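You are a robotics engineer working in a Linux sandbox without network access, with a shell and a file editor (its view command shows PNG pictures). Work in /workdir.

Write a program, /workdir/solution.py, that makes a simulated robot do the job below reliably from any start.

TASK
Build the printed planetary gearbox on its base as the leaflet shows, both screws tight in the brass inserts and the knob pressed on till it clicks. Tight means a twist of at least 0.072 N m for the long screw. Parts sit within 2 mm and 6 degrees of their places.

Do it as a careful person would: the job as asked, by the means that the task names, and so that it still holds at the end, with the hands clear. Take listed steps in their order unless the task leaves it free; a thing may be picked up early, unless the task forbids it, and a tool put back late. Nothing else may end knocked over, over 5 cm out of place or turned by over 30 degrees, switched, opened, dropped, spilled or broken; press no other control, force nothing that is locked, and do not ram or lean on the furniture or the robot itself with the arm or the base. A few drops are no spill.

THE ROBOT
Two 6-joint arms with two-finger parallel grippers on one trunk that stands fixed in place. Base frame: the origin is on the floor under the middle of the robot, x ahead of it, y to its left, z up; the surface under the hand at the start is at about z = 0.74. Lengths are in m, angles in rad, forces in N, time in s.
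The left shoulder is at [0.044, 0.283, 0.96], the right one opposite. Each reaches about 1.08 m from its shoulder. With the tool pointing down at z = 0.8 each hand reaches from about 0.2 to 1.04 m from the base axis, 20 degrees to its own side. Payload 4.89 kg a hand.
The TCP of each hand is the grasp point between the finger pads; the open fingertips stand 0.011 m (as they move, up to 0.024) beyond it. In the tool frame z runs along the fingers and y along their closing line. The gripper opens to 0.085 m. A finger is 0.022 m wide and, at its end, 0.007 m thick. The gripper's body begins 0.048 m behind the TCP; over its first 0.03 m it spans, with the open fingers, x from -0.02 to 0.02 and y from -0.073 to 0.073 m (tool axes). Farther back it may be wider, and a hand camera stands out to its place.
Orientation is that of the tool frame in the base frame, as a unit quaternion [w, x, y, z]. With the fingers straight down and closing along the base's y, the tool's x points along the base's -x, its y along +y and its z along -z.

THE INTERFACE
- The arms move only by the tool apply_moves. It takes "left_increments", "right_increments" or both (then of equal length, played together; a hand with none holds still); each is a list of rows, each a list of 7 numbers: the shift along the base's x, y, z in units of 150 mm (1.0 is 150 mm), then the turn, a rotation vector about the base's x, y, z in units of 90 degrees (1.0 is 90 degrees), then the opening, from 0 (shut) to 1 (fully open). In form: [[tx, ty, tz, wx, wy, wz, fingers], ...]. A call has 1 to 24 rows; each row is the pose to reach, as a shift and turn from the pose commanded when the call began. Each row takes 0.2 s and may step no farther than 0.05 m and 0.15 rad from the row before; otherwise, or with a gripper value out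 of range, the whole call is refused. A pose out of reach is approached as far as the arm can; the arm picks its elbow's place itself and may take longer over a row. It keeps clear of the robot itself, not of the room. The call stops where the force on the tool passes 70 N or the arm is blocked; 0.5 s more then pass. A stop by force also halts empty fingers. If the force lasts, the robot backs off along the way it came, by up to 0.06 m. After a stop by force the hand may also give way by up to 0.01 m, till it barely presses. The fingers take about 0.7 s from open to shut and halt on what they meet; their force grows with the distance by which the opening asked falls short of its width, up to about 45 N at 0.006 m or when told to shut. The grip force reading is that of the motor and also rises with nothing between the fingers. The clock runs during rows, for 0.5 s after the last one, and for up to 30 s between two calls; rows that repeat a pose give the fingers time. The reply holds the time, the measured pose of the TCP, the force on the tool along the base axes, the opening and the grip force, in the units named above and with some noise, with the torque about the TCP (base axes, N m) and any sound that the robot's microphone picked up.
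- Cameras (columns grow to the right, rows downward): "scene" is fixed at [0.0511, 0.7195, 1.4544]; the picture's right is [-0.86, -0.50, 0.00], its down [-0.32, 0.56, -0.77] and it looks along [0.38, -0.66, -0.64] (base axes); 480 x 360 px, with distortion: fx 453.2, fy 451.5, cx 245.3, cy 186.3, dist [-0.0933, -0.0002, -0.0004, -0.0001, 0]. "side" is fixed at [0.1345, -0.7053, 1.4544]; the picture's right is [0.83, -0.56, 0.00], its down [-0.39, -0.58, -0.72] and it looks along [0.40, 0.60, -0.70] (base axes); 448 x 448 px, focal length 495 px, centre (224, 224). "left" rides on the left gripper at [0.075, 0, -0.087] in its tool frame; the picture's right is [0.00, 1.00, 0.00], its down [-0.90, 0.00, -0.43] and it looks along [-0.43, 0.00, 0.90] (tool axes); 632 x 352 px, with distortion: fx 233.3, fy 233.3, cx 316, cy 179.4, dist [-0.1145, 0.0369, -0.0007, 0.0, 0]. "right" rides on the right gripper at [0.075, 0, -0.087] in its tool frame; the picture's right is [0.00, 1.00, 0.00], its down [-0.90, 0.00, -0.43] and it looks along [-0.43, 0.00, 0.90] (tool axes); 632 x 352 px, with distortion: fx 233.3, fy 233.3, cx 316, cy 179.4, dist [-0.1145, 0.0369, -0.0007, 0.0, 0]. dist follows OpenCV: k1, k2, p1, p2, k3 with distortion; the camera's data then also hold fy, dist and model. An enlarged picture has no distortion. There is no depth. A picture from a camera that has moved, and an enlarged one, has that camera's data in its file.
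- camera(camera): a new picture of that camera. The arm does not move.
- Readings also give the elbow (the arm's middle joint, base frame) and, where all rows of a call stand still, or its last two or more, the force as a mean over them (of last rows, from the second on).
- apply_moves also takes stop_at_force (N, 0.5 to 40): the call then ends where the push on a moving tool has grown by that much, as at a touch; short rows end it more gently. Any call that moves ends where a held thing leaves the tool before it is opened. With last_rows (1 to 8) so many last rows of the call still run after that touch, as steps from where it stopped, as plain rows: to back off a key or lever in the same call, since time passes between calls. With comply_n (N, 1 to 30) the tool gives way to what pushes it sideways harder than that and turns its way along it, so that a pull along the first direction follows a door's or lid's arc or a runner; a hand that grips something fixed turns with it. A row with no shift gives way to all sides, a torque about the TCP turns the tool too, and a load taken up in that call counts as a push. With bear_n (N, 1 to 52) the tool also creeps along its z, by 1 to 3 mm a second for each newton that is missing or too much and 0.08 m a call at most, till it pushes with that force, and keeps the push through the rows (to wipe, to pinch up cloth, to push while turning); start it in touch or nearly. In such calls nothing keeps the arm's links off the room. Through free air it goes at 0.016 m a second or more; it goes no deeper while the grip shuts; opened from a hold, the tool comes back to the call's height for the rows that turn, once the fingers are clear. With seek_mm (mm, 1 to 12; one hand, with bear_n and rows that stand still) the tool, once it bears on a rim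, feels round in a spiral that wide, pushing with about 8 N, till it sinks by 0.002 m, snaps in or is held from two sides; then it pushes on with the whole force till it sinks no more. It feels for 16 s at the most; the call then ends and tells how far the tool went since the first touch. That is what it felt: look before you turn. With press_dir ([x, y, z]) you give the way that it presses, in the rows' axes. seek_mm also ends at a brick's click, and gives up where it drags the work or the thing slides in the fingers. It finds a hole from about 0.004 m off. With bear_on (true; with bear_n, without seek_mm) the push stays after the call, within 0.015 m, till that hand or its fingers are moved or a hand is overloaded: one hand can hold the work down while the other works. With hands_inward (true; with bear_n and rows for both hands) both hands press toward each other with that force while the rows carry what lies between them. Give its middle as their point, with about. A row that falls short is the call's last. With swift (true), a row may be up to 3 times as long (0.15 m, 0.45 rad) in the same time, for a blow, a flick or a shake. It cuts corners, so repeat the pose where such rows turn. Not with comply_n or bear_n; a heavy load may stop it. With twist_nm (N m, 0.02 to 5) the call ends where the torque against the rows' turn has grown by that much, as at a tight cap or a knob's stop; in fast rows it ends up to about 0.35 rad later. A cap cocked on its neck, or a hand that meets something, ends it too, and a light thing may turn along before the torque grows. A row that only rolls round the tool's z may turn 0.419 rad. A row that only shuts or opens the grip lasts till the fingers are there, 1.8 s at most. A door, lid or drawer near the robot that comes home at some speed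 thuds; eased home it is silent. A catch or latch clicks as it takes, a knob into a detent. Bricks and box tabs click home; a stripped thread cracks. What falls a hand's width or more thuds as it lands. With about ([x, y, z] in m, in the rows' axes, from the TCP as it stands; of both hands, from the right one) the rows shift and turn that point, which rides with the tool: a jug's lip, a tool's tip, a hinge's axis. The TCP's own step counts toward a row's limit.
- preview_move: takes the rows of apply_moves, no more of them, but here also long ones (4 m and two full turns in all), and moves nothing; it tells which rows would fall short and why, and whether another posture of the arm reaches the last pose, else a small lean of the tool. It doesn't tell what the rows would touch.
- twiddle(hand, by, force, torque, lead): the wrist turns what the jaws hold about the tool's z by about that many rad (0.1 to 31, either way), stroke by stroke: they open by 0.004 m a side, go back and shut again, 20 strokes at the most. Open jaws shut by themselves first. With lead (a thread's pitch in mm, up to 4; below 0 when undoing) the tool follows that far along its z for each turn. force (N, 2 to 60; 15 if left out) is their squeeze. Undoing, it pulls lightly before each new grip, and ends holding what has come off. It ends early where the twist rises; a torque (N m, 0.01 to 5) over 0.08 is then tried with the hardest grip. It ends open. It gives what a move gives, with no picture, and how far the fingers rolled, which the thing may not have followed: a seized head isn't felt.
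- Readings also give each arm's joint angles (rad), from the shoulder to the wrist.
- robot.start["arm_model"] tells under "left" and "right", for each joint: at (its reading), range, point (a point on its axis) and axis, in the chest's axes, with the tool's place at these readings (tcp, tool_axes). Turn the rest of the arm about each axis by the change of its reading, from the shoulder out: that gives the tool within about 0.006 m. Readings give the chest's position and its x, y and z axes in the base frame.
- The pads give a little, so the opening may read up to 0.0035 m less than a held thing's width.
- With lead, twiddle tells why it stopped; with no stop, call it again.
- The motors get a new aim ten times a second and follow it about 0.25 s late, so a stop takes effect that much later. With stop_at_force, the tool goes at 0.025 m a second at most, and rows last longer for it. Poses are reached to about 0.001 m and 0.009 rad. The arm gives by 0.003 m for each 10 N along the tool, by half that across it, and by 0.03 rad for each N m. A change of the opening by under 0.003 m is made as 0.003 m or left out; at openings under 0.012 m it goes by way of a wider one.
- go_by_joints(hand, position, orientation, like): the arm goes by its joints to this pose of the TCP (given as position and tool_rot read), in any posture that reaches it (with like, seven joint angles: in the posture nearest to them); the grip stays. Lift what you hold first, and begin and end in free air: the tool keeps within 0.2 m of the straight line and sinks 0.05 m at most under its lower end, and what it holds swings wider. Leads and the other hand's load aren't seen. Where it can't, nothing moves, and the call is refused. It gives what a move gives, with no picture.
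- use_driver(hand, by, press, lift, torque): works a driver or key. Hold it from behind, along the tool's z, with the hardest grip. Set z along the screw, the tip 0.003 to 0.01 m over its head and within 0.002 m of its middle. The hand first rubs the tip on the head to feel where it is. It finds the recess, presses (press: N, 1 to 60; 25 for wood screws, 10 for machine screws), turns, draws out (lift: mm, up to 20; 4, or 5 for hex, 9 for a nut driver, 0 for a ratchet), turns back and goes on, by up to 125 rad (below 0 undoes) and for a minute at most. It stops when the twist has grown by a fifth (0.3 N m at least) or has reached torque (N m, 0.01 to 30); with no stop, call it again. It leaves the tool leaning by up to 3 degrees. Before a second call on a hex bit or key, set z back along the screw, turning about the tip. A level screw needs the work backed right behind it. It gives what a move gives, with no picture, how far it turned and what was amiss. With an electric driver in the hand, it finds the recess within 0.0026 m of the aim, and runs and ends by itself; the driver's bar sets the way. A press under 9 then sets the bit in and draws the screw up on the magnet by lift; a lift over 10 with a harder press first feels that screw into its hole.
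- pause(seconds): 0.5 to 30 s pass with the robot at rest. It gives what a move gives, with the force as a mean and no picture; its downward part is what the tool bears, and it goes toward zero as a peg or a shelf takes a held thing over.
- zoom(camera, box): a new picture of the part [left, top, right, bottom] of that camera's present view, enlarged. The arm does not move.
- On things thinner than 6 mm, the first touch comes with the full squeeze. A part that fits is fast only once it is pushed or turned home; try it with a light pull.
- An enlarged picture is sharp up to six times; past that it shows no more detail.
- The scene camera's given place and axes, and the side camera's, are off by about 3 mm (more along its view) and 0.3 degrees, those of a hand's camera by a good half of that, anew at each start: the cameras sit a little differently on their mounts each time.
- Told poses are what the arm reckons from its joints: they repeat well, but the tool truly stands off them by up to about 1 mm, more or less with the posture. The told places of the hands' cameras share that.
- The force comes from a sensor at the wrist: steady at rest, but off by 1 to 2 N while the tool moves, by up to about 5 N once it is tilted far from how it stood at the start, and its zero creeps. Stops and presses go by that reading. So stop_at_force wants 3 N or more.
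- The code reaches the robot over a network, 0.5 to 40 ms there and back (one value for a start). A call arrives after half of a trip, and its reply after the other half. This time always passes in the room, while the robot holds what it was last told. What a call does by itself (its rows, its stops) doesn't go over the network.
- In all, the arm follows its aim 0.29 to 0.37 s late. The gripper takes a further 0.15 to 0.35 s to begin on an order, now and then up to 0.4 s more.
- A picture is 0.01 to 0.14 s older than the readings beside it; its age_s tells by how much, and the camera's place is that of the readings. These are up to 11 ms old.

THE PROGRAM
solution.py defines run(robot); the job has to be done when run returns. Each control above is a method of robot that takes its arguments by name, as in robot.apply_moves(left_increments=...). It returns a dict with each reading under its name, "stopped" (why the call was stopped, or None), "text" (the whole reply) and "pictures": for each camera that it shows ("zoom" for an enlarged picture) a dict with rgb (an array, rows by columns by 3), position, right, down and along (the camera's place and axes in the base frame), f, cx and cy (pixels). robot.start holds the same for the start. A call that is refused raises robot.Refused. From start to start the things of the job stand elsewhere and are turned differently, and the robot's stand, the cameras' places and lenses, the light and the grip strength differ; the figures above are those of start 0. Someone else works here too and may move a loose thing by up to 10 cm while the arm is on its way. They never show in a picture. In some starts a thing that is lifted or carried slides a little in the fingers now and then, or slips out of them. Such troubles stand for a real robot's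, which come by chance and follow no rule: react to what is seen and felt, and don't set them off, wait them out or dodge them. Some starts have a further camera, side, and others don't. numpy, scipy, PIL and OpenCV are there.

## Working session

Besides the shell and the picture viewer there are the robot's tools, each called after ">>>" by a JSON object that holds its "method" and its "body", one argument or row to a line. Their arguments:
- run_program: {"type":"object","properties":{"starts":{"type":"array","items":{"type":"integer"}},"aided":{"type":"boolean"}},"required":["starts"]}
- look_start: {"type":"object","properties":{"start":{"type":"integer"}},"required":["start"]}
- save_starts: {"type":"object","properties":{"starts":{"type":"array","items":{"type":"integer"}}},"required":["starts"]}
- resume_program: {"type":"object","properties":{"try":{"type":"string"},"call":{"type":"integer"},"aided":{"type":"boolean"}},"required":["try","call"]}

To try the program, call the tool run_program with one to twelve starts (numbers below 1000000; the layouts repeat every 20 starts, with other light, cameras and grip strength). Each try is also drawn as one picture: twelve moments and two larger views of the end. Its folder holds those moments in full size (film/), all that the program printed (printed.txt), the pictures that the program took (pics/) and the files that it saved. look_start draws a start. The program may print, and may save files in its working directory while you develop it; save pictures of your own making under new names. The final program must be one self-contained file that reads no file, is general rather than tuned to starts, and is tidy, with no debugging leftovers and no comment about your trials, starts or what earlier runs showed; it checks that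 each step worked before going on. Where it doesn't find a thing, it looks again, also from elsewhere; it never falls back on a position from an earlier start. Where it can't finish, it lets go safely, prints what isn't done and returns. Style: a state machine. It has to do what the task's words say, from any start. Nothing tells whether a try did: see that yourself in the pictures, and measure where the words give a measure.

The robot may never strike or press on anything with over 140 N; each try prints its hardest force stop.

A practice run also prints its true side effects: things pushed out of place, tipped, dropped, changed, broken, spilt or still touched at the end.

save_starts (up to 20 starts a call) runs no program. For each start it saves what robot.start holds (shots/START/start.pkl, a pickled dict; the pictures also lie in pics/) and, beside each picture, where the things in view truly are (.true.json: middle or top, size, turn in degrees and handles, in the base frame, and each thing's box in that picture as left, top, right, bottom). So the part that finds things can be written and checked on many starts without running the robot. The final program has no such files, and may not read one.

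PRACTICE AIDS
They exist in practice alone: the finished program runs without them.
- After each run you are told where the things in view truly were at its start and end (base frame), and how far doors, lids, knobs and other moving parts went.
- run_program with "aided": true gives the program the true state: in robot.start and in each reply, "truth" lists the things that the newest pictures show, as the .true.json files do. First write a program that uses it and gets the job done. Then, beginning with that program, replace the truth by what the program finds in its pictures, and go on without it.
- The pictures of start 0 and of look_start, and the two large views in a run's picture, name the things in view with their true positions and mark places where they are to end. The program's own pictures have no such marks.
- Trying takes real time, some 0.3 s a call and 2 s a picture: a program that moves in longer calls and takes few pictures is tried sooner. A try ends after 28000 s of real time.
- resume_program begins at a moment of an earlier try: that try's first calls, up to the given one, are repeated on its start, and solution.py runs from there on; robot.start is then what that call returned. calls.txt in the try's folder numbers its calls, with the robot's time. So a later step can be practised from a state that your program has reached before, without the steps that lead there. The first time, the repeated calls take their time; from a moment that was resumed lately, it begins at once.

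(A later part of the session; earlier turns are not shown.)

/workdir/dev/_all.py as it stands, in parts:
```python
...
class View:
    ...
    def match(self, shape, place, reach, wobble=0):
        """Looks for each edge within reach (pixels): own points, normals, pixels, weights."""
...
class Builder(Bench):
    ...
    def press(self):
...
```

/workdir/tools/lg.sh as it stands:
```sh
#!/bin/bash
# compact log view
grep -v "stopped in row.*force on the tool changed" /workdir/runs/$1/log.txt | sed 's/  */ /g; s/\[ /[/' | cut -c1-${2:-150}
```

>>> {"method": "run_program", "body": {
  "starts": [40,41,42,43,44,45,48,51]
}}

```text
start 40: the program ran to its end; ended at 1114 s after 411 calls; force stops 0; side effects: none; picture: runs/022_start40/film.png
truly, at the start (base frame, m): gearbox base middle [0.396, -0.002, 0.755], turned -109.0 degrees; planet gear middle [0.419, 0.369, 0.746], turned -156.0 degrees; planet gear middle [0.328, 0.325, 0.746], turned -124.0 degrees; planet gear middle [0.216, 0.142, 0.746], turned -154.0 degrees; planet gear middle [0.554, -0.005, 0.746], turned -128.0 degrees; planet gear middle [0.492, -0.028, 0.746], turned -65.0 degrees; planet gear middle [0.237, -0.007, 0.746], turned 8.0 degrees; ball bearing middle [0.302, 0.107, 0.756], turned -90.0 degrees; ball bearing middle [0.358, 0.107, 0.756], turned -90.0 degrees; output carrier middle [0.256, -0.088, 0.757], turned 56.0 degrees; middle carrier middle [0.532, -0.257, 0.756], turned -15.0 degrees; sun gear middle [0.454, -0.277, 0.761], turned -143.0 degrees; dowel pin middle [0.321, -0.17, 0.785], turned -81.0 degrees; dowel pin middle [0.326, -0.204, 0.785], turned -81.0 degrees; ring gear middle [0.454, 0.155, 0.752], turned 43.0 degrees; ring gear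 middle [0.516, 0.252, 0.752], turned -31.0 degrees
truly, at the end (base frame, m): gearbox base middle [0.397, -0.003, 0.755], turned -109.0 degrees; planet gear middle [0.419, 0.369, 0.746], turned -156.0 degrees; planet gear middle [0.328, 0.325, 0.746], turned -124.0 degrees; planet gear middle [0.382, -0.001, 0.787], turned -125.0 degrees; planet gear middle [0.403, -0.016, 0.787], turned 178.0 degrees; planet gear middle [0.405, 0.009, 0.787], turned -121.0 degrees; planet gear middle [0.237, -0.007, 0.746], turned 8.0 degrees; ball bearing middle [0.302, 0.107, 0.756], turned -90.0 degrees; ball bearing middle [0.397, -0.003, 0.769], turned -95.0 degrees; output carrier middle [0.397, -0.003, 0.774], turned 56.0 degrees; middle carrier middle [0.589, 0.227, 0.759], turned 168.0 degrees; sun gear middle [0.454, -0.277, 0.761], turned -143.0 degrees; dowel pin middle [0.382, 0.026, 0.789], turned -76.0 degrees; dowel pin middle [0.41, -0.03, 0.789], turned -65.0 degrees; ring gear middle [0.454, 0.155, 0.752], turned 43.0 degrees; ring gear middle [0.396, -0.002, 0.782], turned -19.0 degrees
END index 8 calls 411 real 2153 cpu 528

start 41: the program ran to its end; ended at 965 s after 376 calls; force stops 0; side effects: none; picture: runs/022_start41/film.png
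truly, at the start (base frame, m): gearbox base middle [0.39, -0.07, 0.755], turned -90.0 degrees; planet gear middle [0.319, 0.028, 0.746], turned -18.0 degrees; planet gear middle [0.429, 0.105, 0.746], turned 45.0 degrees; planet gear middle [0.522, -0.063, 0.746], turned -59.0 degrees; planet gear middle [0.391, 0.033, 0.746], turned 33.0 degrees; planet gear middle [0.537, 0.251, 0.746], turned 150.0 degrees; planet gear middle [0.469, -0.079, 0.746], turned 107.0 degrees; ball bearing middle [0.302, 0.088, 0.756], turned -79.0 degrees; ball bearing middle [0.357, 0.099, 0.756], turned -79.0 degrees; output carrier middle [0.286, -0.184, 0.754], turned 108.0 degrees; middle carrier middle [0.287, -0.449, 0.756], turned 32.0 degrees; sun gear middle [0.51, -0.135, 0.761], turned 29.0 degrees; dowel pin middle [0.327, -0.224, 0.785], turned -88.0 degrees; dowel pin middle [0.329, -0.259, 0.785], turned -88.0 degrees; ring gear middle [0.276, -0.105, 0.752], turned -6.0 degrees; ring gear middle [0.443, 0.182, 0.752], turned 117.0 degrees
truly, at the end (base frame, m): gearbox base middle [0.39, -0.069, 0.755], turned -90.0 degrees; planet gear middle [0.391, -0.084, 0.787], turned -97.0 degrees; planet gear middle [0.403, -0.06, 0.787], turned 85.0 degrees; planet gear middle [0.522, -0.063, 0.746], turned -59.0 degrees; planet gear middle [0.368, 0.018, 0.746], turned -158.0 degrees; planet gear middle [0.537, 0.251, 0.746], turned 150.0 degrees; planet gear middle [0.377, -0.062, 0.787], turned 82.0 degrees; ball bearing middle [0.302, 0.088, 0.756], turned -79.0 degrees; ball bearing middle [0.39, -0.069, 0.769], turned -80.0 degrees; output carrier middle [0.39, -0.069, 0.774], turned 35.0 degrees; middle carrier middle [0.287, -0.449, 0.756], turned 32.0 degrees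; sun gear middle [0.51, -0.135, 0.761], turned 29.0 degrees; dowel pin middle [0.367, -0.046, 0.789], turned -90.0 degrees; dowel pin middle [0.419, -0.103, 0.752], turned -73.0 degrees; ring gear middle [0.276, -0.105, 0.752], turned -6.0 degrees; ring gear middle [0.443, 0.182, 0.752], turned 117.0 degrees
END index 6 calls 376 real 1842 cpu 377

start 42: the program ran to its end; ended at 1525 s after 638 calls; force stops 1, the hardest at 70 N; side effects: gear tools power was pushed out of place; picture: runs/022_start42/film.png
truly, at the start (base frame, m): gearbox base middle [0.434, -0.063, 0.755], turned -88.0 degrees; planet gear middle [0.507, 0.213, 0.746], turned -85.0 degrees; planet gear middle [0.546, -0.03, 0.746], turned -20.0 degrees; planet gear middle [0.351, -0.083, 0.746], turned 0.0 degrees; planet gear middle [0.389, 0.114, 0.752], turned -167.0 degrees; planet gear middle [0.284, 0.005, 0.746], turned -84.0 degrees; planet gear middle [0.496, 0.263, 0.746], turned -11.0 degrees; ball bearing middle [0.355, 0.047, 0.756], turned -96.0 degrees; ball bearing middle [0.41, 0.04, 0.756], turned -96.0 degrees; output carrier middle [0.601, -0.045, 0.757], turned 56.0 degrees; middle carrier middle [0.303, -0.044, 0.756], turned 179.0 degrees; sun gear middle [0.435, -0.289, 0.761], turned -51.0 degrees; dowel pin middle [0.386, -0.171, 0.785], turned -90.0 degrees; dowel pin middle [0.387, -0.206, 0.785], turned -90.0 degrees; ring gear middle [0.545, 0.039, 0.752], turned 86.0 degrees; ring gear middle [0.306, 0.261, 0.752], turned -33.0 degrees
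truly, at the end (base frame, m): gearbox base middle [0.434, -0.063, 0.755], turned -88.0 degrees; planet gear middle [0.442, -0.051, 0.787], turned -27.0 degrees; planet gear middle [0.441, -0.077, 0.787], turned -96.0 degrees; planet gear middle [0.426, -0.05, 0.808], turned -60.0 degrees; planet gear middle [0.425, -0.076, 0.808], turned -89.0 degrees; planet gear middle [0.448, -0.064, 0.808], turned -146.0 degrees; planet gear middle [0.419, -0.063, 0.787], turned -9.0 degrees; ball bearing middle [0.433, -0.064, 0.825], turned -87.0 degrees; ball bearing middle [0.434, -0.063, 0.769], turned -97.0 degrees; output carrier middle [0.434, -0.064, 0.774], turned 58.0 degrees; middle carrier middle [0.433, -0.063, 0.797], turned 117.0 degrees; sun gear middle [0.433, -0.064, 0.823], turned -54.0 degrees; dowel pin middle [0.41, -0.042, 0.789], turned -99.0 degrees; dowel pin middle [0.457, -0.085, 0.789], turned -76.0 degrees; ring gear middle [0.434, -0.063, 0.782], turned 93.0 degrees; ring gear middle [0.433, -0.064, 0.806], turned 3.0 degrees
END index 18 calls 638 real 3704 cpu 489

start 43: the program ran to its end; ended at 3290 s after 676 calls; force stops 0; side effects: none; picture: runs/022_start43/film.png
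truly, at the start (base frame, m): gearbox base middle [0.538, 0.03, 0.755], turned -8.0 degrees; planet gear middle [0.567, 0.125, 0.746], turned 79.0 degrees; planet gear middle [0.457, 0.162, 0.746], turned -92.0 degrees; planet gear middle [0.44, 0.226, 0.746], turned -101.0 degrees; planet gear middle [0.456, 0.354, 0.746], turned 102.0 degrees; planet gear middle [0.315, 0.359, 0.746], turned -38.0 degrees; planet gear middle [0.422, 0.004, 0.746], turned -35.0 degrees; ball bearing middle [0.284, 0.145, 0.756], turned -98.0 degrees; ball bearing middle [0.34, 0.137, 0.756], turned -98.0 degrees; output carrier middle [0.476, -0.111, 0.757], turned 149.0 degrees; middle carrier middle [0.305, -0.191, 0.756], turned -81.0 degrees; sun gear middle [0.572, -0.218, 0.761], turned -151.0 degrees; dowel pin middle [0.388, -0.048, 0.785], turned -81.0 degrees; dowel pin middle [0.394, -0.083, 0.785], turned -81.0 degrees; ring gear middle [0.341, 0.025, 0.752], turned 11.0 degrees; ring gear middle [0.603, 0.344, 0.752], turned 167.0 degrees
truly, at the end (base frame, m): gearbox base middle [0.538, 0.03, 0.755], turned -8.0 degrees; planet gear middle [0.567, 0.125, 0.746], turned 79.0 degrees; planet gear middle [0.457, 0.162, 0.746], turned -92.0 degrees; planet gear middle [0.44, 0.226, 0.746], turned -101.0 degrees; planet gear middle [0.456, 0.354, 0.746], turned 102.0 degrees; planet gear middle [0.315, 0.359, 0.746], turned -38.0 degrees; planet gear middle [0.422, 0.004, 0.746], turned -35.0 degrees; ball bearing middle [0.284, 0.145, 0.756], turned -98.0 degrees; ball bearing middle [0.538, 0.03, 0.769], turned -94.0 degrees; output carrier middle [0.456, -0.084, 0.759], turned 111.0 degrees; middle carrier middle [0.305, -0.191, 0.756], turned -81.0 degrees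; sun gear middle [0.572, -0.218, 0.761], turned -150.0 degrees; dowel pin middle [0.388, -0.048, 0.785], turned -81.0 degrees; dowel pin middle [0.394, -0.083, 0.785], turned -81.0 degrees; ring gear middle [0.341, 0.025, 0.752], turned 11.0 degrees; ring gear middle [0.603, 0.344, 0.752], turned 167.0 degrees
END index 1 calls 676 real 5517 cpu 2464

start 44: the program ran to its end; ended at 1457 s after 658 calls; force stops 2, the hardest at 70 N; side effects: none; picture: runs/022_start44/film.png
truly, at the start (base frame, m): gearbox base middle [0.411, -0.112, 0.755], turned -105.0 degrees; planet gear middle [0.283, 0.167, 0.746], turned -50.0 degrees; planet gear middle [0.25, 0.116, 0.746], turned -132.0 degrees; planet gear middle [0.226, -0.17, 0.746], turned -67.0 degrees; planet gear middle [0.254, 0.019, 0.746], turned 42.0 degrees; planet gear middle [0.216, -0.042, 0.746], turned 132.0 degrees; planet gear middle [0.525, -0.158, 0.746], turned -52.0 degrees; ball bearing middle [0.338, -0.004, 0.756], turned -89.0 degrees; ball bearing middle [0.394, -0.003, 0.756], turned -89.0 degrees; output carrier middle [0.309, -0.161, 0.757], turned 171.0 degrees; middle carrier middle [0.285, -0.085, 0.756], turned 8.0 degrees; sun gear middle [0.421, -0.333, 0.761], turned -167.0 degrees; dowel pin middle [0.36, -0.25, 0.785], turned -90.0 degrees; dowel pin middle [0.36, -0.285, 0.785], turned -90.0 degrees; ring gear middle [0.491, 0.026, 0.752], turned 62.0 degrees; ring gear middle [0.453, 0.2, 0.752], turned -16.0 degrees
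truly, at the end (base frame, m): gearbox base middle [0.506, -0.029, 0.755], turned -48.0 degrees; planet gear middle [0.521, -0.03, 0.787], turned -64.0 degrees; planet gear middle [0.497, -0.017, 0.808], turned -149.0 degrees; planet gear middle [0.498, -0.042, 0.787], turned -1.0 degrees; planet gear middle [0.502, -0.042, 0.808], turned 89.0 degrees; planet gear middle [0.521, -0.026, 0.808], turned -93.0 degrees; planet gear middle [0.499, -0.016, 0.787], turned 58.0 degrees; ball bearing middle [0.506, -0.028, 0.825], turned -34.0 degrees; ball bearing middle [0.506, -0.029, 0.769], turned -33.0 degrees; output carrier middle [0.506, -0.029, 0.774], turned -123.0 degrees; middle carrier middle [0.506, -0.028, 0.797], turned 12.0 degrees; sun gear middle [0.506, -0.028, 0.823], turned -81.0 degrees; dowel pin middle [0.474, -0.027, 0.789], turned -37.0 degrees; dowel pin middle [0.538, -0.03, 0.789], turned -37.0 degrees; ring gear middle [0.506, -0.029, 0.806], turned 132.0 degrees; ring gear middle [0.506, -0.029, 0.782], turned 42.0 degrees
END index 18 calls 658 real 4034 cpu 340

start 45: the program ran to its end; ended at 1354 s after 680 calls; force stops 0; side effects: none; picture: runs/022_start45/film.png
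truly, at the start (base frame, m): gearbox base middle [0.455, 0.003, 0.755], turned -89.0 degrees; planet gear middle [0.335, 0.163, 0.749], turned 27.0 degrees; planet gear middle [0.496, 0.094, 0.746], turned -120.0 degrees; planet gear middle [0.358, -0.041, 0.746], turned -14.0 degrees; planet gear middle [0.483, 0.282, 0.746], turned 177.0 degrees; planet gear middle [0.518, 0.133, 0.746], turned 100.0 degrees; planet gear middle [0.506, 0.219, 0.746], turned 171.0 degrees; ball bearing middle [0.372, 0.134, 0.756], turned -74.0 degrees; ball bearing middle [0.426, 0.149, 0.756], turned -74.0 degrees; output carrier middle [0.367, -0.339, 0.757], turned -86.0 degrees; middle carrier middle [0.284, -0.097, 0.756], turned -66.0 degrees; sun gear middle [0.284, 0.023, 0.761], turned -41.0 degrees; dowel pin middle [0.434, -0.113, 0.785], turned -92.0 degrees; dowel pin middle [0.433, -0.148, 0.785], turned -92.0 degrees; ring gear middle [0.556, -0.024, 0.752], turned -73.0 degrees; ring gear middle [0.607, 0.287, 0.752], turned 70.0 degrees
truly, at the end (base frame, m): gearbox base middle [0.456, 0.005, 0.755], turned -90.0 degrees; planet gear middle [0.462, -0.008, 0.808], turned 144.0 degrees; planet gear middle [0.441, 0.006, 0.808], turned -154.0 degrees; planet gear middle [0.443, 0.012, 0.787], turned -42.0 degrees; planet gear middle [0.457, -0.01, 0.787], turned 63.0 degrees; planet gear middle [0.464, 0.017, 0.808], turned 146.0 degrees; planet gear middle [0.469, 0.013, 0.787], turned 166.0 degrees; ball bearing middle [0.456, 0.005, 0.825], turned -17.0 degrees; ball bearing middle [0.456, 0.005, 0.769], turned -75.0 degrees; output carrier middle [0.457, 0.005, 0.774], turned -88.0 degrees; middle carrier middle [0.456, 0.005, 0.797], turned -64.0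 degrees; sun gear middle [0.456, 0.005, 0.823], turned -49.0 degrees; dowel pin middle [0.434, 0.027, 0.789], turned -101.0 degrees; dowel pin middle [0.479, -0.018, 0.789], turned -78.0 degrees; ring gear middle [0.456, 0.004, 0.806], turned -180.0 degrees; ring gear middle [0.456, 0.005, 0.782], turned 90.0 degrees
END index 19 calls 680 real 3584 cpu 220

start 48: the program ran to its end; ended at 901 s after 398 calls; force stops 0; side effects: none; picture: runs/022_start48/film.png
truly, at the start (base frame, m): gearbox base middle [0.45, -0.008, 0.755], turned -92.0 degrees; planet gear middle [0.477, 0.283, 0.746], turned -167.0 degrees; planet gear middle [0.56, 0.15, 0.746], turned 43.0 degrees; planet gear middle [0.476, 0.108, 0.746], turned 99.0 degrees; planet gear middle [0.517, 0.101, 0.746], turned -70.0 degrees; planet gear middle [0.362, -0.088, 0.746], turned 126.0 degrees; planet gear middle [0.327, 0.282, 0.746], turned 75.0 degrees; ball bearing middle [0.35, 0.096, 0.756], turned -84.0 degrees; ball bearing middle [0.406, 0.102, 0.756], turned -84.0 degrees; output carrier middle [0.307, -0.1, 0.757], turned 87.0 degrees; middle carrier middle [0.591, -0.083, 0.756], turned -29.0 degrees; sun gear middle [0.594, -0.22, 0.761], turned -110.0 degrees; dowel pin middle [0.434, -0.174, 0.785], turned -94.0 degrees; dowel pin middle [0.432, -0.209, 0.785], turned -94.0 degrees; ring gear middle [0.565, 0.012, 0.752], turned -86.0 degrees; ring gear middle [0.543, 0.222, 0.752], turned 9.0 degrees
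truly, at the end (base frame, m): gearbox base middle [0.552, 0.053, 0.778], turned -112.0 degrees; planet gear middle [0.477, 0.283, 0.746], turned -167.0 degrees; planet gear middle [0.443, 0.181, 0.746], turned 88.0 degrees; planet gear middle [0.488, 0.091, 0.746], turned 1.0 degrees; planet gear middle [0.562, 0.068, 0.746], turned -70.0 degrees; planet gear middle [0.441, 0.155, 0.746], turned 78.0 degrees; planet gear middle [0.327, 0.282, 0.746], turned 75.0 degrees; ball bearing middle [0.449, 0.167, 0.763], turned -86.0 degrees; ball bearing middle [0.406, 0.102, 0.756], turned -84.0 degrees; output carrier middle [0.449, 0.167, 0.758], turned 116.0 degrees; middle carrier middle [0.591, -0.083, 0.756], turned -29.0 degrees; sun gear middle [0.594, -0.22, 0.761], turned -110.0 degrees; dowel pin middle [0.264, -0.149, 0.742], turned -59.0 degrees; dowel pin middle [0.432, -0.209, 0.785], turned -94.0 degrees; ring gear middle [0.572, 0.022, 0.76], turned -76.0 degrees; ring gear middle [0.543, 0.222, 0.752], turned 9.0 degrees
END index 5 calls 398 real 1653 cpu 152

start 51: the program ran to its end; ended at 1020 s after 454 calls; force stops 0; side effects: none; picture: runs/022_start51/film.png
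truly, at the start (base frame, m): gearbox base middle [0.398, -0.063, 0.755], turned -84.0 degrees; planet gear middle [0.472, 0.166, 0.746], turned 74.0 degrees; planet gear middle [0.31, -0.039, 0.746], turned 70.0 degrees; planet gear middle [0.444, 0.277, 0.746], turned 149.0 degrees; planet gear middle [0.427, 0.199, 0.746], turned -17.0 degrees; planet gear middle [0.312, -0.117, 0.746], turned 72.0 degrees; planet gear middle [0.327, 0.152, 0.752], turned -172.0 degrees; ball bearing middle [0.278, 0.055, 0.756], turned -97.0 degrees; ball bearing middle [0.333, 0.048, 0.756], turned -97.0 degrees; output carrier middle [0.256, -0.081, 0.757], turned 104.0 degrees; middle carrier middle [0.238, -0.369, 0.756], turned 128.0 degrees; sun gear middle [0.226, -0.284, 0.761], turned 82.0 degrees; dowel pin middle [0.363, -0.175, 0.785], turned -88.0 degrees; dowel pin middle [0.364, -0.21, 0.785], turned -88.0 degrees; ring gear middle [0.526, -0.009, 0.752], turned -105.0 degrees; ring gear middle [0.463, 0.095, 0.752], turned 173.0 degrees
truly, at the end (base frame, m): gearbox base middle [0.397, -0.062, 0.755], turned -84.0 degrees; planet gear middle [0.385, -0.071, 0.787], turned -39.0 degrees; planet gear middle [0.397, -0.048, 0.787], turned -6.0 degrees; planet gear middle [0.444, 0.277, 0.746], turned 149.0 degrees; planet gear middle [0.427, 0.199, 0.746], turned -17.0 degrees; planet gear middle [0.411, -0.069, 0.787], turned 22.0 degrees; planet gear middle [0.327, 0.152, 0.752], turned -172.0 degrees; ball bearing middle [0.278, 0.055, 0.756], turned -97.0 degrees; ball bearing middle [0.398, -0.062, 0.769], turned -100.0 degrees; output carrier middle [0.398, -0.062, 0.774], turned 93.0 degrees; middle carrier middle [0.238, -0.369, 0.756], turned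 128.0 degrees; sun gear middle [0.226, -0.284, 0.761], turned 82.0 degrees; dowel pin middle [0.373, -0.042, 0.789], turned -91.0 degrees; dowel pin middle [0.452, -0.11, 0.752], turned -137.0 degrees; ring gear middle [0.526, -0.009, 0.752], turned -105.0 degrees; ring gear middle [0.463, 0.095, 0.752], turned 173.0 degrees
END index 6 calls 454 real 1917 cpu 326
```

```bash
cd /workdir; cat > tools/tr.sh <<'EOF'
#!/bin/bash
# troubles only
for r in "$@"; do echo "--- $r"; awk '/^==/ {last=$0} /^[a-zA-Z]/ && !/^\/|^END/ {print substr(last,1,70) " >> " $0}' /workdir/runs/$r/log.txt | sed 's/the screws tightened and the driver back in its block/DRV/g; s/\[[^]]*\] //; s/ real.* >>/ >>/' | cut -c1-150; done
EOF
chmod +x tools/tr.sh; tools/tr.sh 022_start40 022_start41 022_start42 022_start43 022_start44 022_start45 022_start48 022_start51
```

```text
--- 022_start40
== insert call 210 t=392 >> the middle carrier: it met something on the way down
== insert call 215 t=396 >> the middle carrier: it met something on the way down
== insert call 220 t=401 >> the middle carrier: it met something on the way down
== pick call 280 t=614 >> the middle carrier: the fingers met something
== set_down call 297 t=683 >> the middle carrier: the hand did not get to its place
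== search call 305 t=708 >> the middle carrier: the hand did not get to its place
== search call 332 t=812 >> the middle carrier: the hand did not get to its place
== search call 358 t=913 >> the middle carrier: the hand did not get to its place
== search call 384 t=1013 >> the middle carrier: the hand did not get to its place
== report call 411 t=1114 >> Not done: the middle carrier; planet 1 of stage 2; planet 2 of stage 2; planet 3 of stage 2; the upper ring; the sun gear
--- 022_start41
== pick call 42 t=104 >> the bearing in the base: it is not where it was
== carry call 127 t=267 >> planet 2 of stage 1: it slipped out of the fingers
== check call 214 t=423 >> dowel 2: it does not sit in its place
== pick call 257 t=518 >> dowel 2: it is not where it was
== pick call 291 t=621 >> dowel 2: the fingers met something
== pick call 298 t=664 >> dowel 2: the fingers met something
== pick call 308 t=706 >> dowel 2: the fingers met something
== pick call 315 t=740 >> dowel 2: the fingers met something
== pick call 322 t=775 >> dowel 2: it is not where it was
== pick call 362 t=884 >> dowel 2: the fingers met something
== pick call 369 t=928 >> dowel 2: it is not where it was
== report call 376 t=965 >> Not done: dowel 2; the lower ring; the middle carrier; planet 1 of stage 2; planet 2 of stage 2; planet 3 of stage 2; the 
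--- 022_start42
== pick call 42 t=102 >> the bearing in the base: it slipped out of the fingers
== insert call 248 t=447 >> the middle carrier: it met something on the way down
== insert call 253 t=452 >> the middle carrier: it met something on the way down
== insert call 258 t=457 >> the middle carrier: it met something on the way down
== insert call 539 t=1282 >> screw 1: it does not go in
== insert call 581 t=1385 >> screw 2: it does not go in
== pick call 6 >> DRV: it is not where it was
== search call >> DRV: the hand did not get to its place
== search call >> DRV: the hand did not get to its place
== search call >> DRV: the hand did not get to its place
== search call >> DRV: the hand did not get to its place
== search call >> DRV: the hand did not get to its place
== search call >> DRV: the hand did not get to its place
== search call >> DRV: the hand did not get to its place
== search call >> DRV: the hand did not get to its place
== report call >> Not done: DRV; the knob
--- 022_start43
== pick call 42 t=104 >> the bearing in the base: it is not where it was
== pick call 77 t=177 >> the output carrier: it is not where it was
== search call 147 t=435 >> the output carrier: it is not to be seen
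== search call 231 t=915 >> the output carrier: it is not to be seen
== search call 279 t=1164 >> the output carrier: it is not to be seen
== search call 363 t=1642 >> the output carrier: it is not to be seen
== search call 411 t=1891 >> the output carrier: it is not to be seen
== search call 495 t=2368 >> the output carrier: it is not to be seen
== search call 543 t=2610 >> the output carrier: it is not to be seen
== search call 627 t=3051 >> the output carrier: it is not to be seen
== report call 676 t=3290 >> Not done: the output carrier; planet 1 of stage 1; planet 2 of stage 1; planet 3 of stage 1; dowel 1; dowel 2; the lower 
--- 022_start44
== carry call 92 t=185 >> planet 1 of stage 1: it slipped out of the fingers
== check call 403 t=751 >> the bearing in the cover: it does not sit in its place
== drive call  >> DRV: it is not clear how it sits in the fingers
== steady call >> DRV: the hand did not get to its place
== steady call >> DRV: the hand did not get to its place
== steady call >> DRV: the hand did not get to its place
== drive call  >> DRV: it slipped out of the fingers
== pick call 6 >> DRV: it is not where it was
== choose call >> DRV: no hand reaches it
== choose call >> DRV: no hand reaches it
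== choose call >> DRV: no hand reaches it
== report call >> Not done: DRV; the knob
--- 022_start45
== insert call 212 t=404 >> the middle carrier: it met something on the way down
== insert call 217 t=410 >> the middle carrier: it met something on the way down
== insert call 222 t=415 >> the middle carrier: it met something on the way down
== insert call 248 t=491 >> the middle carrier: it met something on the way down
== insert call 253 t=497 >> the middle carrier: it met something on the way down
== insert call 258 t=502 >> the middle carrier: it met something on the way down
== pick call 333 t=661 >> planet 3 of stage 2: it is not clear how it sits in the fingers
== carry call 344 t=680 >> planet 3 of stage 2: it is not clear how it sits in the fingers
== carry call 347 t=688 >> planet 3 of stage 2: it is not clear how it sits in the fingers
== insert call 374 t=737 >> planet 3 of stage 2: it met something on the way down
== check call 480 t=928 >> the bearing in the cover: it does not sit in its place
== pick call 610 t=1226 >> the knob: the fingers met something
== pick call 617 t=1238 >> the knob: the fingers met something
== pick call 624 t=1248 >> the knob: the fingers met something
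== pick call 631 t=1259 >> the knob: the fingers met something
== pick call 641 t=1276 >> the knob: the fingers met something
== pick call 648 t=1288 >> the knob: the fingers met something
== pick call 655 t=1302 >> the knob: the fingers met something
== pick call 663 t=1316 >> the knob: the fingers met something
== pick call 671 t=1332 >> the knob: the fingers met something
== report call 680 t=1354 >> Not done: the knob
--- 022_start48
== insert call 54 t=121 >> the bearing in the base: it does not go in
== insert call 71 t=172 >> the bearing in the base: it does not go in
== insert call 87 t=221 >> the bearing in the base: it does not go in
== pick call 163 t=403 >> planet 1 of stage 1: the fingers did not close on it
== insert call 286 t=621 >> dowel 1: it does not go in
== insert call 303 t=661 >> dowel 1: it does not go in
== insert call 318 t=698 >> dowel 1: it does not go in
== insert call 334 t=736 >> dowel 1: it does not go in
== insert call 350 t=774 >> dowel 1: it does not go in
== insert call 364 t=809 >> dowel 1: it does not go in
== carry call 380 t=851 >> dowel 1: the gearbox is not where it was
== recover call 383 t=853 >> dowel 1: the gearbox is not to be seen
== recover call 388 t=860 >> dowel 1: the gearbox is not to be seen
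== report call 398 t=901 >> Not done: dowel 1; dowel 2; the lower ring; the middle carrier; planet 1 of stage 2; planet 2 of stage 2; planet 3 of stag
--- 022_start51
== insert call 177 t=322 >> dowel 2: it met something on the way down
== insert call 182 t=328 >> dowel 2: it does not go in
== check call 210 t=404 >> dowel 2: it does not sit in its place
== pick call 286 t=598 >> dowel 2: the fingers did not close on it
== pick call 324 t=688 >> dowel 2: it is not where it was
== search call 329 t=706 >> dowel 2: the hand did not get to its place
== pick call 384 t=838 >> dowel 2: the fingers did not close on it
== search call 394 t=867 >> dowel 2: the hand did not get to its place
== pick call 449 t=1002 >> dowel 2: it is not where it was
== report call 454 t=1020 >> Not done: dowel 2; the lower ring; the middle carrier; planet 1 of stage 2; planet 2 of stage 2; planet 3 of stage 2; the
```

```bash
cd /workdir && tools/lg.sh 022_start40 170 | awk '/== choose \[the middle/ {f=1} f' | head -75
```

```text
== choose [the middle carrier] call 198 t=373 real 774 cpu 94
 plan left [528.41 -255.21 775.65] yaw -60.5 tilt 0.0 part [ 528.41 -255.21 738.50] yaw 104.5 tilt 0.0
== pick [the middle carrier] call 198 t=373 real 774 cpu 94
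 measure_part #202 [530.69 -256.39 740.14] yaw 105.3 tilt 0.4 share 0.73 moved 2.28 -1.18 1.63
 go<pick #203 l [530.60 -256.70 797.30] yaw -60.2 tilt 0.3 err -0.1 -0.4 -0.2 F 0.2 -0.6 0.1 w 51.6 
 go<pick #204 l [530.70 -256.70 777.50] yaw -60.2 tilt 0.3 err -0.0 -0.4 0.2 F 0.1 -0.5 0.1 w 51.6 
 set_fingers<pick #205 l [530.70 -256.70 777.80] yaw -60.2 tilt 0.5 err -0.0 -0.4 0.5 F -0.0 -0.3 1.6 w 40.0 
 go<rise #206 l [530.50 -256.80 817.20] yaw -60.2 tilt 0.4 err -0.2 -0.5 -0.1 F -0.2 -0.3 -0.5 w 40.0 
 measure_grasp #207 [530.13 -256.93 779.09] yaw 105.3 tilt 1.1 share 0.75 moved -0.31 -0.43 -0.44
== carry [the middle carrier] call 207 t=387 real 792 cpu 95
 measure_grasp #209 [407.55 -31.21 837.81] yaw 98.6 tilt 0.1 share 0.79 moved 0.01 -0.24 0.12
 measure_stack #210 [396.08 -2.33 739.97] yaw 70.2 tilt 0.0 share 0.66 moved 0.54 0.13 -0.01
== insert [the middle carrier] call 210 t=392 real 800 cpu 95
 go<insert #211 l [404.60 -24.60 865.80] yaw -67.4 tilt 1.5 err 8.8 -22.2 31.8 F 0.2 -0.3 0.7 w 40.0 STOP
the middle carrier: it met something on the way down
== recover [the middle carrier] call 211 t=393 real 805 cpu 95
 go<rise #212 l [404.80 -24.60 865.90] yaw -67.4 tilt 1.5 err 0.2 0.0 0.1 F 0.2 -0.2 0.4 w 40.0 
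== carry [the middle carrier] call 212 t=395 real 810 cpu 95
 measure_grasp #214 [408.15 -30.78 837.96] yaw 98.2 tilt 0.2 share 0.77 moved -0.00 -0.18 0.24
 measure_stack #215 [395.71 -2.02 739.96] yaw 70.9 tilt 0.0 share 0.85 moved -0.37 0.31 -0.01
== insert [the middle carrier] call 215 t=396 real 816 cpu 95
 go<insert #216 l [405.40 -24.10 865.70] yaw -66.9 tilt 1.5 err 9.9 -22.1 32.0 F 0.2 -0.8 1.5 w 40.0 STOP
the middle carrier: it met something on the way down
== recover [the middle carrier] call 216 t=398 real 820 cpu 95
 go<rise #217 l [405.50 -24.20 865.80] yaw -67.2 tilt 1.6 err 0.1 -0.1 0.1 F -0.0 -0.2 0.3 w 40.0 
== carry [the middle carrier] call 217 t=400 real 825 cpu 95
 measure_grasp #219 [407.59 -30.11 837.61] yaw 98.3 tilt 0.2 share 0.75 moved -0.06 0.07 -0.35
 measure_stack #220 [395.85 -2.13 739.95] yaw 70.9 tilt 0.0 share 0.81 moved 0.14 -0.10 -0.01
== insert [the middle carrier] call 220 t=401 real 833 cpu 96
 go<insert #221 l [400.40 -14.50 852.10] yaw -67.2 tilt 1.6 err 4.6 -12.3 18.1 F -0.1 -0.2 -0.5 w 40.0 STOP
the middle carrier: it met something on the way down
== recover [the middle carrier] call 221 t=404 real 837 cpu 96
 go<rise #222 l [400.40 -14.70 852.50] yaw -67.3 tilt 1.5 err 0.0 -0.2 0.4 F -0.2 -0.2 -0.4 w 40.0 
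== set_down [the middle carrier] call 222 t=405 real 839 cpu 96
 go<set_down #224 l [515.80 76.40 778.40] yaw -30.3 tilt 1.5 err -0.2 0.5 2.3 F -0.1 -0.3 0.6 w 40.0 STOP
 set_fingers<let_go #225 l [515.80 76.40 778.40] yaw -30.3 tilt 1.5 err -0.2 0.5 0.0 F -0.1 -0.2 0.3 w 45.2 
 go<rise #226 l [516.10 76.30 808.10] yaw -30.3 tilt 1.5 err 0.1 0.4 -0.3 F -0.1 -0.5 -0.6 w 45.2 
== search [the middle carrier] call 226 t=416 real 852 cpu 96
 go<park #228 l [349.50 680.50 1149.30] yaw -0.1 tilt 0.6 err -0.5 0.5 -0.7 F 0.1 -0.1 0.1 w 45.2 
 inspect #235 [518.48 75.99 774.37] yaw -74.4 tilt 179.5 share 0.78 moved 2.48 -0.01 14.37
== choose [the middle carrier] call 235 t=437 real 919 cpu 125
 plan right [515.07 95.00 764.72] yaw 100.2 tilt 57.8 part [ 518.48 75.99 774.37] yaw -74.4 tilt 179.5
== pick [the middle carrier] call 235 t=437 real 923 cpu 127
 measure_part #239 [518.55 76.37 773.40] yaw 59.5 tilt 179.4 share 0.71 moved 0.07 0.38 -0.97
 go<pick #240 r [513.50 114.90 778.80] yaw 96.9 tilt 51.3 err -0.4 0.3 -0.3 F -2.2 1.4 0.2 w 52.4 
 settle<pick #241 r [513.70 114.90 778.80] yaw 96.9 tilt 51.3 err -0.6 0.5 -0.4 F -2.2 1.4 1.3 w 52.4 
 go<pick #242 r [516.10 96.00 763.60] yaw 96.9 tilt 51.3 err -0.3 0.2 -0.4 F -2.5 1.9 0.8 w 52.4 
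 set_fingers<pick #243 r [516.00 96.10 763.60] yaw 96.9 tilt 51.3 err -0.4 0.3 -0.4 F -2.5 1.9 0.9 w 39.6 
 go<rise #244 r [515.90 95.80 803.60] yaw 96.9 tilt 51.3 err -0.5 0.0 -0.4 F -2.4 1.0 0.5 w 39.6 
 measure_grasp #245 [518.17 76.23 812.91] yaw 101.7 tilt 178.9 share 0.77 moved -0.17 0.17 -0.48
== carry [the middle carrier] call 245 t=488 real 972 cpu 129
== set_down [the middle carrier] call 245 t=488 real 973 cpu 129
 #248 apply_moves: the right wrist leant on something, up to 81 N | hardest press of base, trunk or arm so far: 80 N | stops so far: 1 | stopped in row 9 (right hand): th
 go<set_down #248 r [548.70 -178.60 833.70] yaw -60.1 tilt 102.0 err 0.2 1.1 85.4 F 1.1 7.6 12.6 w 39.6 STOP
 #249 apply_moves: the right wrist leant on something, up to 70 N | heard: thud | hardest press of base, trunk or arm so far: 80 N | stops so far: 1
 set_fingers<let_go #249 r [550.30 -178.50 833.20] yaw -60.0 tilt 101.8 err 1.8 1.2 -0.5 F 1.6 3.3 0.6 w 45.2 
 #250 apply_moves: the right wrist leant on something, up to 8 N | hardest press of base, trunk or arm so far: 80 N | stops so far: 1
 go<rise #250 r [549.80 -179.10 861.90] yaw -60.1 tilt 101.8 err 1.3 0.6 -1.8 F 1.1 3.7 0.3 w 45.2 
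== search [the middle carrier] call 250 t=508 real 1013 cpu 132
 #251 apply_moves: hardest press of base, trunk or arm so far: 80 N | stops so far: 1
 #252 apply_moves: hardest press of base, trunk or arm so far: 80 N | stops so far: 1
 #254 apply_moves: hardest press of base, trunk or arm so far: 80 N | stops so far: 1
 #256 apply_moves: hardest press of base, trunk or arm so far: 80 N | stops so far: 1
 inspect #257 [532.95 -171.08 763.10] yaw 1.3 tilt 92.1 share 0.09 moved -7.08 -6.43 3.10
 #258 apply_moves: hardest press of base, trunk or arm so far: 80 N | stops so far: 1
 go<rise #258 r [545.80 -172.20 1119.70] yaw -51.4 tilt 0.3 err -0.4 0.3 -0.3 F -0.8 0.6 -0.3 w 85.2 
 #259 apply_moves: hardest press of base, trunk or arm so far: 80 N | stops so far: 1
 go<take_survey #259 r [574.30 -480.30 1120.40] yaw 0.2 tilt 0.1 err -0.7 -0.3 0.4 F -0.1 0.2 -0.4 w 85.2 
 #261 apply_moves: hardest press of base, trunk or arm so far: 80 N | stops so far: 1
 go<take_survey #261 r [574.20 -249.80 1119.80] yaw 0.1 tilt 0.1 err -0.8 0.2 -0.2 F 0.1 1.2 -0.4 w 85.2 
 #263 apply_moves: hardest press of base, trunk or arm so far: 80 N | stops so far: 1
 go<take_survey #263 r [574.60 0.50 1119.60] yaw 0.1 tilt 0.1 err -0.4 0.5 -0.4 F -0.3 0.9 -0.2 w 85.2 
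 #265 apply_moves: hardest press of base, trunk or arm so far: 80 N | stops so far: 1
 go<take_survey #265 r [574.10 200.10 1120.00] yaw 0.1 tilt 0.1 err -0.9 0.1 0.0 F -0.7 0.6 0.1 w 85.2 
 #267 apply_moves: hardest press of base, trunk or arm so far: 80 N | stops so far: 1
```

```bash
cd /workdir && cat > tools/lg.sh <<'EOF'
#!/bin/bash
# compact log view: RUN [from call] [to call] [width]
grep -v "stopped in row.*force on the tool changed" /workdir/runs/$1/log.txt | grep -v "apply_moves: hardest press" | grep -v "<take_survey\|go<park" | awk -v a=${2:-0} -v b=${3:-99999} '{ if (match($0,/(#|call )[0-9]+/)) { s=substr($0,RSTART,RLENGTH); gsub(/[^0-9]/,"",s); n=s+0 } if (n>=a && n<=b) print }' | sed 's/  */ /g; s/\[ /[/g; s/the screws tightened and the driver back in its block/DRV/; s/ real [0-9]* cpu [0-9]*//; s/| hardest press.*//' | cut -c1-${4:-150}
EOF
tools/lg.sh 022_start45 545 625 400
```

```text
 go<pick #545 r [429.90 -219.20 837.90] yaw 13.4 tilt 0.3 err -0.3 -0.1 -0.4 F 0.9 0.1 0.0 w 16.8 
 go<pick #546 r [429.80 -219.30 828.20] yaw 13.4 tilt 0.3 err -0.4 -0.2 -0.1 F 0.5 -0.3 0.2 w 16.8 
 set_fingers<pick #547 r [429.90 -219.30 828.20] yaw 13.4 tilt 0.3 err -0.3 -0.2 -0.1 F 0.5 -0.3 0.2 w 8.7 
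 go<rise #548 r [429.70 -219.40 903.60] yaw 13.4 tilt 0.3 err -0.5 -0.3 0.3 F 0.3 -0.2 -0.2 w 8.7 
 measure_grasp #549 [430.21 -218.94 821.44] yaw -91.6 tilt 0.6 share 0.68 moved 0.21 0.37 0.23
== carry [screw 2] call 549 t=1057
 measure_grasp #551 [488.96 37.07 870.04] yaw -67.8 tilt 0.2 share 0.59 moved -0.01 0.76 0.10
 measure_grasp #551 [516.60 57.16 863.58] yaw -67.7 tilt 25.0 share 0.29 moved 0.20 0.08 0.07
 measure_grasp #551 [518.21 58.35 864.67] yaw -67.6 tilt 27.0 share 0.31 moved 0.02 -0.09 0.07
 measure_grasp #551 [515.15 55.80 862.42] yaw -67.7 tilt 22.7 share 0.37 moved 0.56 0.11 -0.09
 measure_stack #552 [455.57 3.96 739.87] yaw 89.7 tilt 0.0 share 0.61 moved 0.95 -1.25 -0.01
== insert [screw 2] call 552 t=1062
 go<insert #553 r [478.00 26.20 910.70] yaw 37.2 tilt 1.3 err -0.3 -0.3 -0.2 F 0.5 -0.2 0.0 w 8.7 
 settle<insert #554 r [478.50 26.50 911.10] yaw 37.2 tilt 1.3 err -0.2 -0.0 -0.0 F 0.6 0.1 0.1 w 8.7 
 go<insert #556 r [478.10 26.50 851.60] yaw 37.2 tilt 1.4 err -0.6 -0.0 5.7 F 0.4 -0.3 0.3 w 8.7 STOP
== release [screw 2] call 556 t=1077
 set_fingers<let_go #557 r [478.10 26.50 851.60] yaw 37.2 tilt 1.5 err -0.6 -0.0 0.0 F 0.6 -0.2 -0.0 w 13.5 
 go<rise #558 r [477.80 26.50 881.60] yaw 37.2 tilt 1.5 err -0.9 -0.0 0.0 F 0.3 -0.3 0.0 w 13.5 
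== check [screw 2] call 558 t=1080
 go<rise #559 r [477.90 26.50 911.20] yaw 37.2 tilt 1.5 err -0.8 -0.0 -0.4 F 0.2 -0.5 0.1 w 13.5 
 check #560 [477.96 26.33 768.56] yaw -67.8 tilt 0.2 share 0.75 moved -0.24 0.00 -0.31
== choose [DRV] call 560 t=1082
 plan right [501.69 -352.45 943.34] yaw 65.7 tilt 0.0 part [501.69 -352.45 740.97] yaw 65.7 tilt 0.0
== pick [DRV] call 560 t=1082
 measure_part #564 [501.35 -352.20 740.06] yaw 65.7 tilt 0.1 share 0.63 moved -0.35 0.25 -0.91
 go<pick #565 r [500.50 -352.70 992.70] yaw 65.6 tilt 0.5 err -0.3 -0.4 0.3 F 0.9 -0.1 -0.1 w 53.7 
 settle<pick #566 r [501.20 -352.20 992.20] yaw 65.6 tilt 0.5 err 0.1 -0.3 -0.0 F 0.6 -0.3 0.1 w 53.7 
 go<pick #567 r [501.00 -352.10 942.30] yaw 65.6 tilt 0.5 err -0.1 -0.2 -0.1 F 0.4 -0.2 0.0 w 53.7 
 set_fingers<pick #568 r [501.10 -352.20 942.40] yaw 65.6 tilt 0.5 err -0.0 -0.3 -0.0 F 0.5 -0.4 0.2 w 42.0 
 go<rise #569 r [500.50 -352.30 1017.50] yaw 65.6 tilt 0.5 err -0.6 -0.4 0.1 F 0.6 -0.0 -3.1 w 42.0 
 measure_grasp #571 [502.07 -351.62 815.44] yaw 65.4 tilt 0.5 share 0.57 moved 1.64 0.85 0.28
 measure_grasp #571 [497.82 -358.57 821.04] yaw 65.5 tilt 0.1 share 0.29 moved 0.27 0.22 -0.17
 measure_grasp #571 [496.63 -361.60 815.96] yaw 65.7 tilt 2.3 share 0.43 moved 0.33 -0.03 -0.38
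 measure_grasp #571 [503.08 -347.70 816.75] yaw 65.4 tilt 1.8 share 0.42 moved -0.24 -1.62 -0.58
== carry [DRV] call 571 t=1100
== steady [DRV] call 571 t=1100
 measure_stack #574 [455.63 3.11 739.89] yaw 90.3 tilt 0.0 share 0.70 moved 0.07 -0.85 0.02
 go<steady #575 l [455.80 61.00 784.30] yaw -89.7 tilt 34.7 err 0.5 -0.5 -0.0 F -0.7 0.2 0.0 w 44.1 
 go<steady #576 l [456.00 61.10 774.30] yaw -89.7 tilt 34.8 err 0.7 -0.4 5.0 F -1.2 0.4 0.4 w 44.1 STOP
 bear<steady #577 l [456.50 61.00 774.00] yaw -89.8 tilt 35.2 err 1.2 -0.5 -0.3 F -3.5 1.1 20.1 w 45.3 
== drive [DRV] call 577 t=1118
 measure_grasp #580 [431.91 10.57 857.65] yaw 89.8 tilt 0.5 share 0.56 moved 0.04 -0.10 0.11
 measure_grasp #580 [431.91 10.57 857.71] yaw 89.7 tilt 0.5 share 0.60 moved 0.05 -0.10 0.16
 measure_grasp #580 [432.51 13.71 862.78] yaw 89.8 tilt 1.8 share 0.36 moved 0.59 -0.07 0.02
 measure_grasp #580 [431.19 32.70 853.73] yaw 89.9 tilt 3.9 share 0.32 moved -0.72 -0.86 -0.18
 measure_stack #581 [455.21 3.22 739.86] yaw 90.5 tilt 0.0 share 0.64 moved -0.42 0.11 -0.03
 drive #582 [433.26 -18.97 768.86] yaw -67.0 tilt 0.0 share 0.70 moved 0.35 0.50 -0.01
 go<drive #583 r [433.00 -18.50 1036.10] yaw 89.8 tilt 1.4 err -0.6 0.3 0.3 F 0.2 -0.2 -3.0 w 42.0 
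 settle<drive #584 r [433.80 -17.90 1035.30] yaw 89.8 tilt 1.4 err -0.6 0.1 -0.3 F 0.5 -0.1 -3.2 w 42.0 
 settle<drive #585 r [434.40 -17.50 1036.50] yaw 89.8 tilt 1.4 err -0.2 0.0 0.5 F 0.6 -0.1 -2.9 w 42.0 
 #586 use_driver: heard: click | turned: 0.0 | stopped: the twist has grown
 go<rise #587 r [435.00 -12.70 1054.00] yaw 91.1 tilt 2.1 err 0.3 0.6 0.9 F 0.2 -0.3 -3.3 w 42.0 
== carry [DRV] call 587 t=1157
== drive [DRV] call 587 t=1157
 measure_grasp #590 [476.73 57.53 858.67] yaw 90.0 tilt 0.1 share 0.59 moved -0.84 0.13 0.23
 measure_grasp #590 [477.01 62.18 855.55] yaw 89.7 tilt 0.3 share 0.36 moved -0.53 0.83 0.17
 measure_grasp #590 [477.63 62.04 859.76] yaw 89.9 tilt 1.4 share 0.48 moved 0.08 -2.39 -0.85
 measure_grasp #590 [477.02 97.15 861.18] yaw 89.9 tilt 9.8 share 0.38 moved -0.44 1.90 1.30
 measure_stack #591 [455.16 3.48 739.86] yaw 90.5 tilt 0.0 share 0.60 moved -0.05 0.25 -0.00
 drive #592 [477.88 26.44 768.86] yaw -67.0 tilt 0.0 share 0.65 moved 0.41 0.27 0.00
 go<drive #593 r [478.90 26.40 1036.40] yaw 90.2 tilt 0.9 err 0.6 -0.2 0.8 F 0.3 -0.4 -3.2 w 42.0 
 #594 use_driver: heard: click | turned: 0.0 | stopped: the twist has grown
 go<rise #595 r [479.30 29.80 1054.00] yaw 91.1 tilt 1.5 err 0.1 -0.2 0.9 F 0.6 -0.6 -3.0 w 42.0 
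 #596 apply_moves: stopped in row 4 (left hand): the held thing left the tool; the commanded pose is now the measured one
 go<stop_steadying #596 l [455.50 64.20 790.70] yaw -89.6 tilt 35.1 err -0.8 -31.4 -82.3 F -1.1 0.7 -0.5 w 44.4 STOP
== carry [DRV] call 598 t=1200
 measure_grasp #601 [516.27 -322.12 849.01] yaw 65.7 tilt 0.5 share 0.24 moved 0.42 1.34 0.23
 measure_grasp #601 [513.77 -325.62 851.61] yaw 66.0 tilt 0.8 share 0.51 moved -1.31 -0.38 -0.20
 measure_grasp #601 [517.86 -318.95 852.36] yaw 66.0 tilt 1.7 share 0.44 moved -0.50 -1.02 -0.58
 measure_grasp #601 [523.91 -304.64 849.54] yaw 65.6 tilt 4.6 share 0.25 moved -0.10 0.57 0.25
 carry #602 [501.58 -353.46 741.73] yaw 65.5 tilt 0.0 share 0.50 moved -1.30 -0.90 -0.01
== insert [DRV] call 602 t=1204
 go<insert #603 r [502.80 -351.20 1006.10] yaw 65.3 tilt 1.0 err 0.2 0.4 0.2 F 0.4 0.0 -3.3 w 42.0 
 settle<insert #604 r [503.30 -350.90 1006.50] yaw 65.3 tilt 1.0 err 0.4 0.3 0.7 F -0.0 -0.4 -3.4 w 42.0 
 go<insert #606 r [503.70 -350.60 939.50] yaw 65.3 tilt 1.0 err 0.8 0.6 5.6 F 0.7 0.2 -2.1 w 42.0 STOP
== release [DRV] call 606 t=1220
 set_fingers<let_go #607 r [502.90 -351.20 939.80] yaw 65.3 tilt 1.0 err 0.0 0.0 0.3 F 0.7 -0.1 -0.4 w 47.1 
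 go<rise #608 r [503.20 -351.30 969.40] yaw 65.3 tilt 1.0 err 0.3 -0.1 -0.1 F -0.0 -0.3 -0.2 w 47.7 
== check [DRV] call 608 t=1224
 go<rise #609 r [503.30 -351.20 999.50] yaw 65.3 tilt 1.0 err 0.4 0.0 0.0 F -0.3 -0.3 -0.1 w 47.1 
 check #610 [502.32 -351.70 740.57] yaw 65.2 tilt 0.0 share 0.33 moved 0.74 1.76 0.57
== choose [the knob] call 610 t=1226
 plan right [548.87 -200.07 774.23] yaw 15.0 tilt 0.0 part [548.87 -200.07 740.39] yaw 0.0 tilt 0.0
== pick [the knob] call 610 t=1226
 measure_part #614 [548.35 -199.89 739.26] yaw 0.0 tilt 0.5 share 0.64 moved -0.51 0.18 -1.13
 #615 apply_moves: the right forearm leant on something, up to 27 N
 go<pick #615 r [550.20 -199.60 790.30] yaw 14.6 tilt 0.3 err 1.9 0.1 2.7 F 0.6 -0.4 -0.5 w 42.3 
 #616 apply_moves: the right forearm leant on something, up to 79 N 
 go<pick #616 r [552.50 -198.50 801.70] yaw 14.7 tilt 1.1 err 2.3 1.1 28.6 F 0.2 -0.2 -0.3 w 42.3 STOP
the knob: the fingers met something
== recover [the knob] call 616 t=1236
 go<recover #617 r [551.70 -198.70 842.10] yaw 14.7 tilt 1.1 err -0.1 0.1 0.4 F 0.1 -0.2 -0.1 w 42.3 
== choose [the knob] call 617 t=1238
 plan right [548.33 -199.75 773.10] yaw 45.0 tilt 0.0 part [548.33 -199.75 739.26] yaw 0.0 tilt 0.0
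== pick [the knob] call 617 t=1238
 measure_part #621 [548.33 -199.74 739.45] yaw 0.0 tilt 0.6 share 0.68 moved 0.00 0.00 0.19
 #622 apply_moves: the right forearm leant on something, up to 22 N 
 go<pick #622 r [549.00 -199.70 790.10] yaw 44.9 tilt 0.4 err 0.6 0.2 2.3 F 0.6 -0.3 -0.2 w 42.3 
 #623 apply_moves: the right forearm leant on something, up to 78 N 
 go<pick #623 r [551.30 -198.80 802.00] yaw 44.9 tilt 1.1 err 2.3 0.9 28.7 F 0.0 -0.1 -0.3 w 42.3 STOP
the knob: the fingers met something
== recover [the knob] call 623 t=1246
 go<recover #624 r [550.30 -198.80 841.90] yaw 44.9 tilt 1.1 err -0.3 0.1 -0.1 F 0.0 -0.2 0.1 w 42.3 
== choose [the knob] call 624 t=1248
 plan right [548.37 -199.91 773.29] yaw -15.0 tilt 0.0 part [548.37 -199.91 739.45] yaw 0.0 tilt 0.0
== pick [the knob] call 624 t=1248
```

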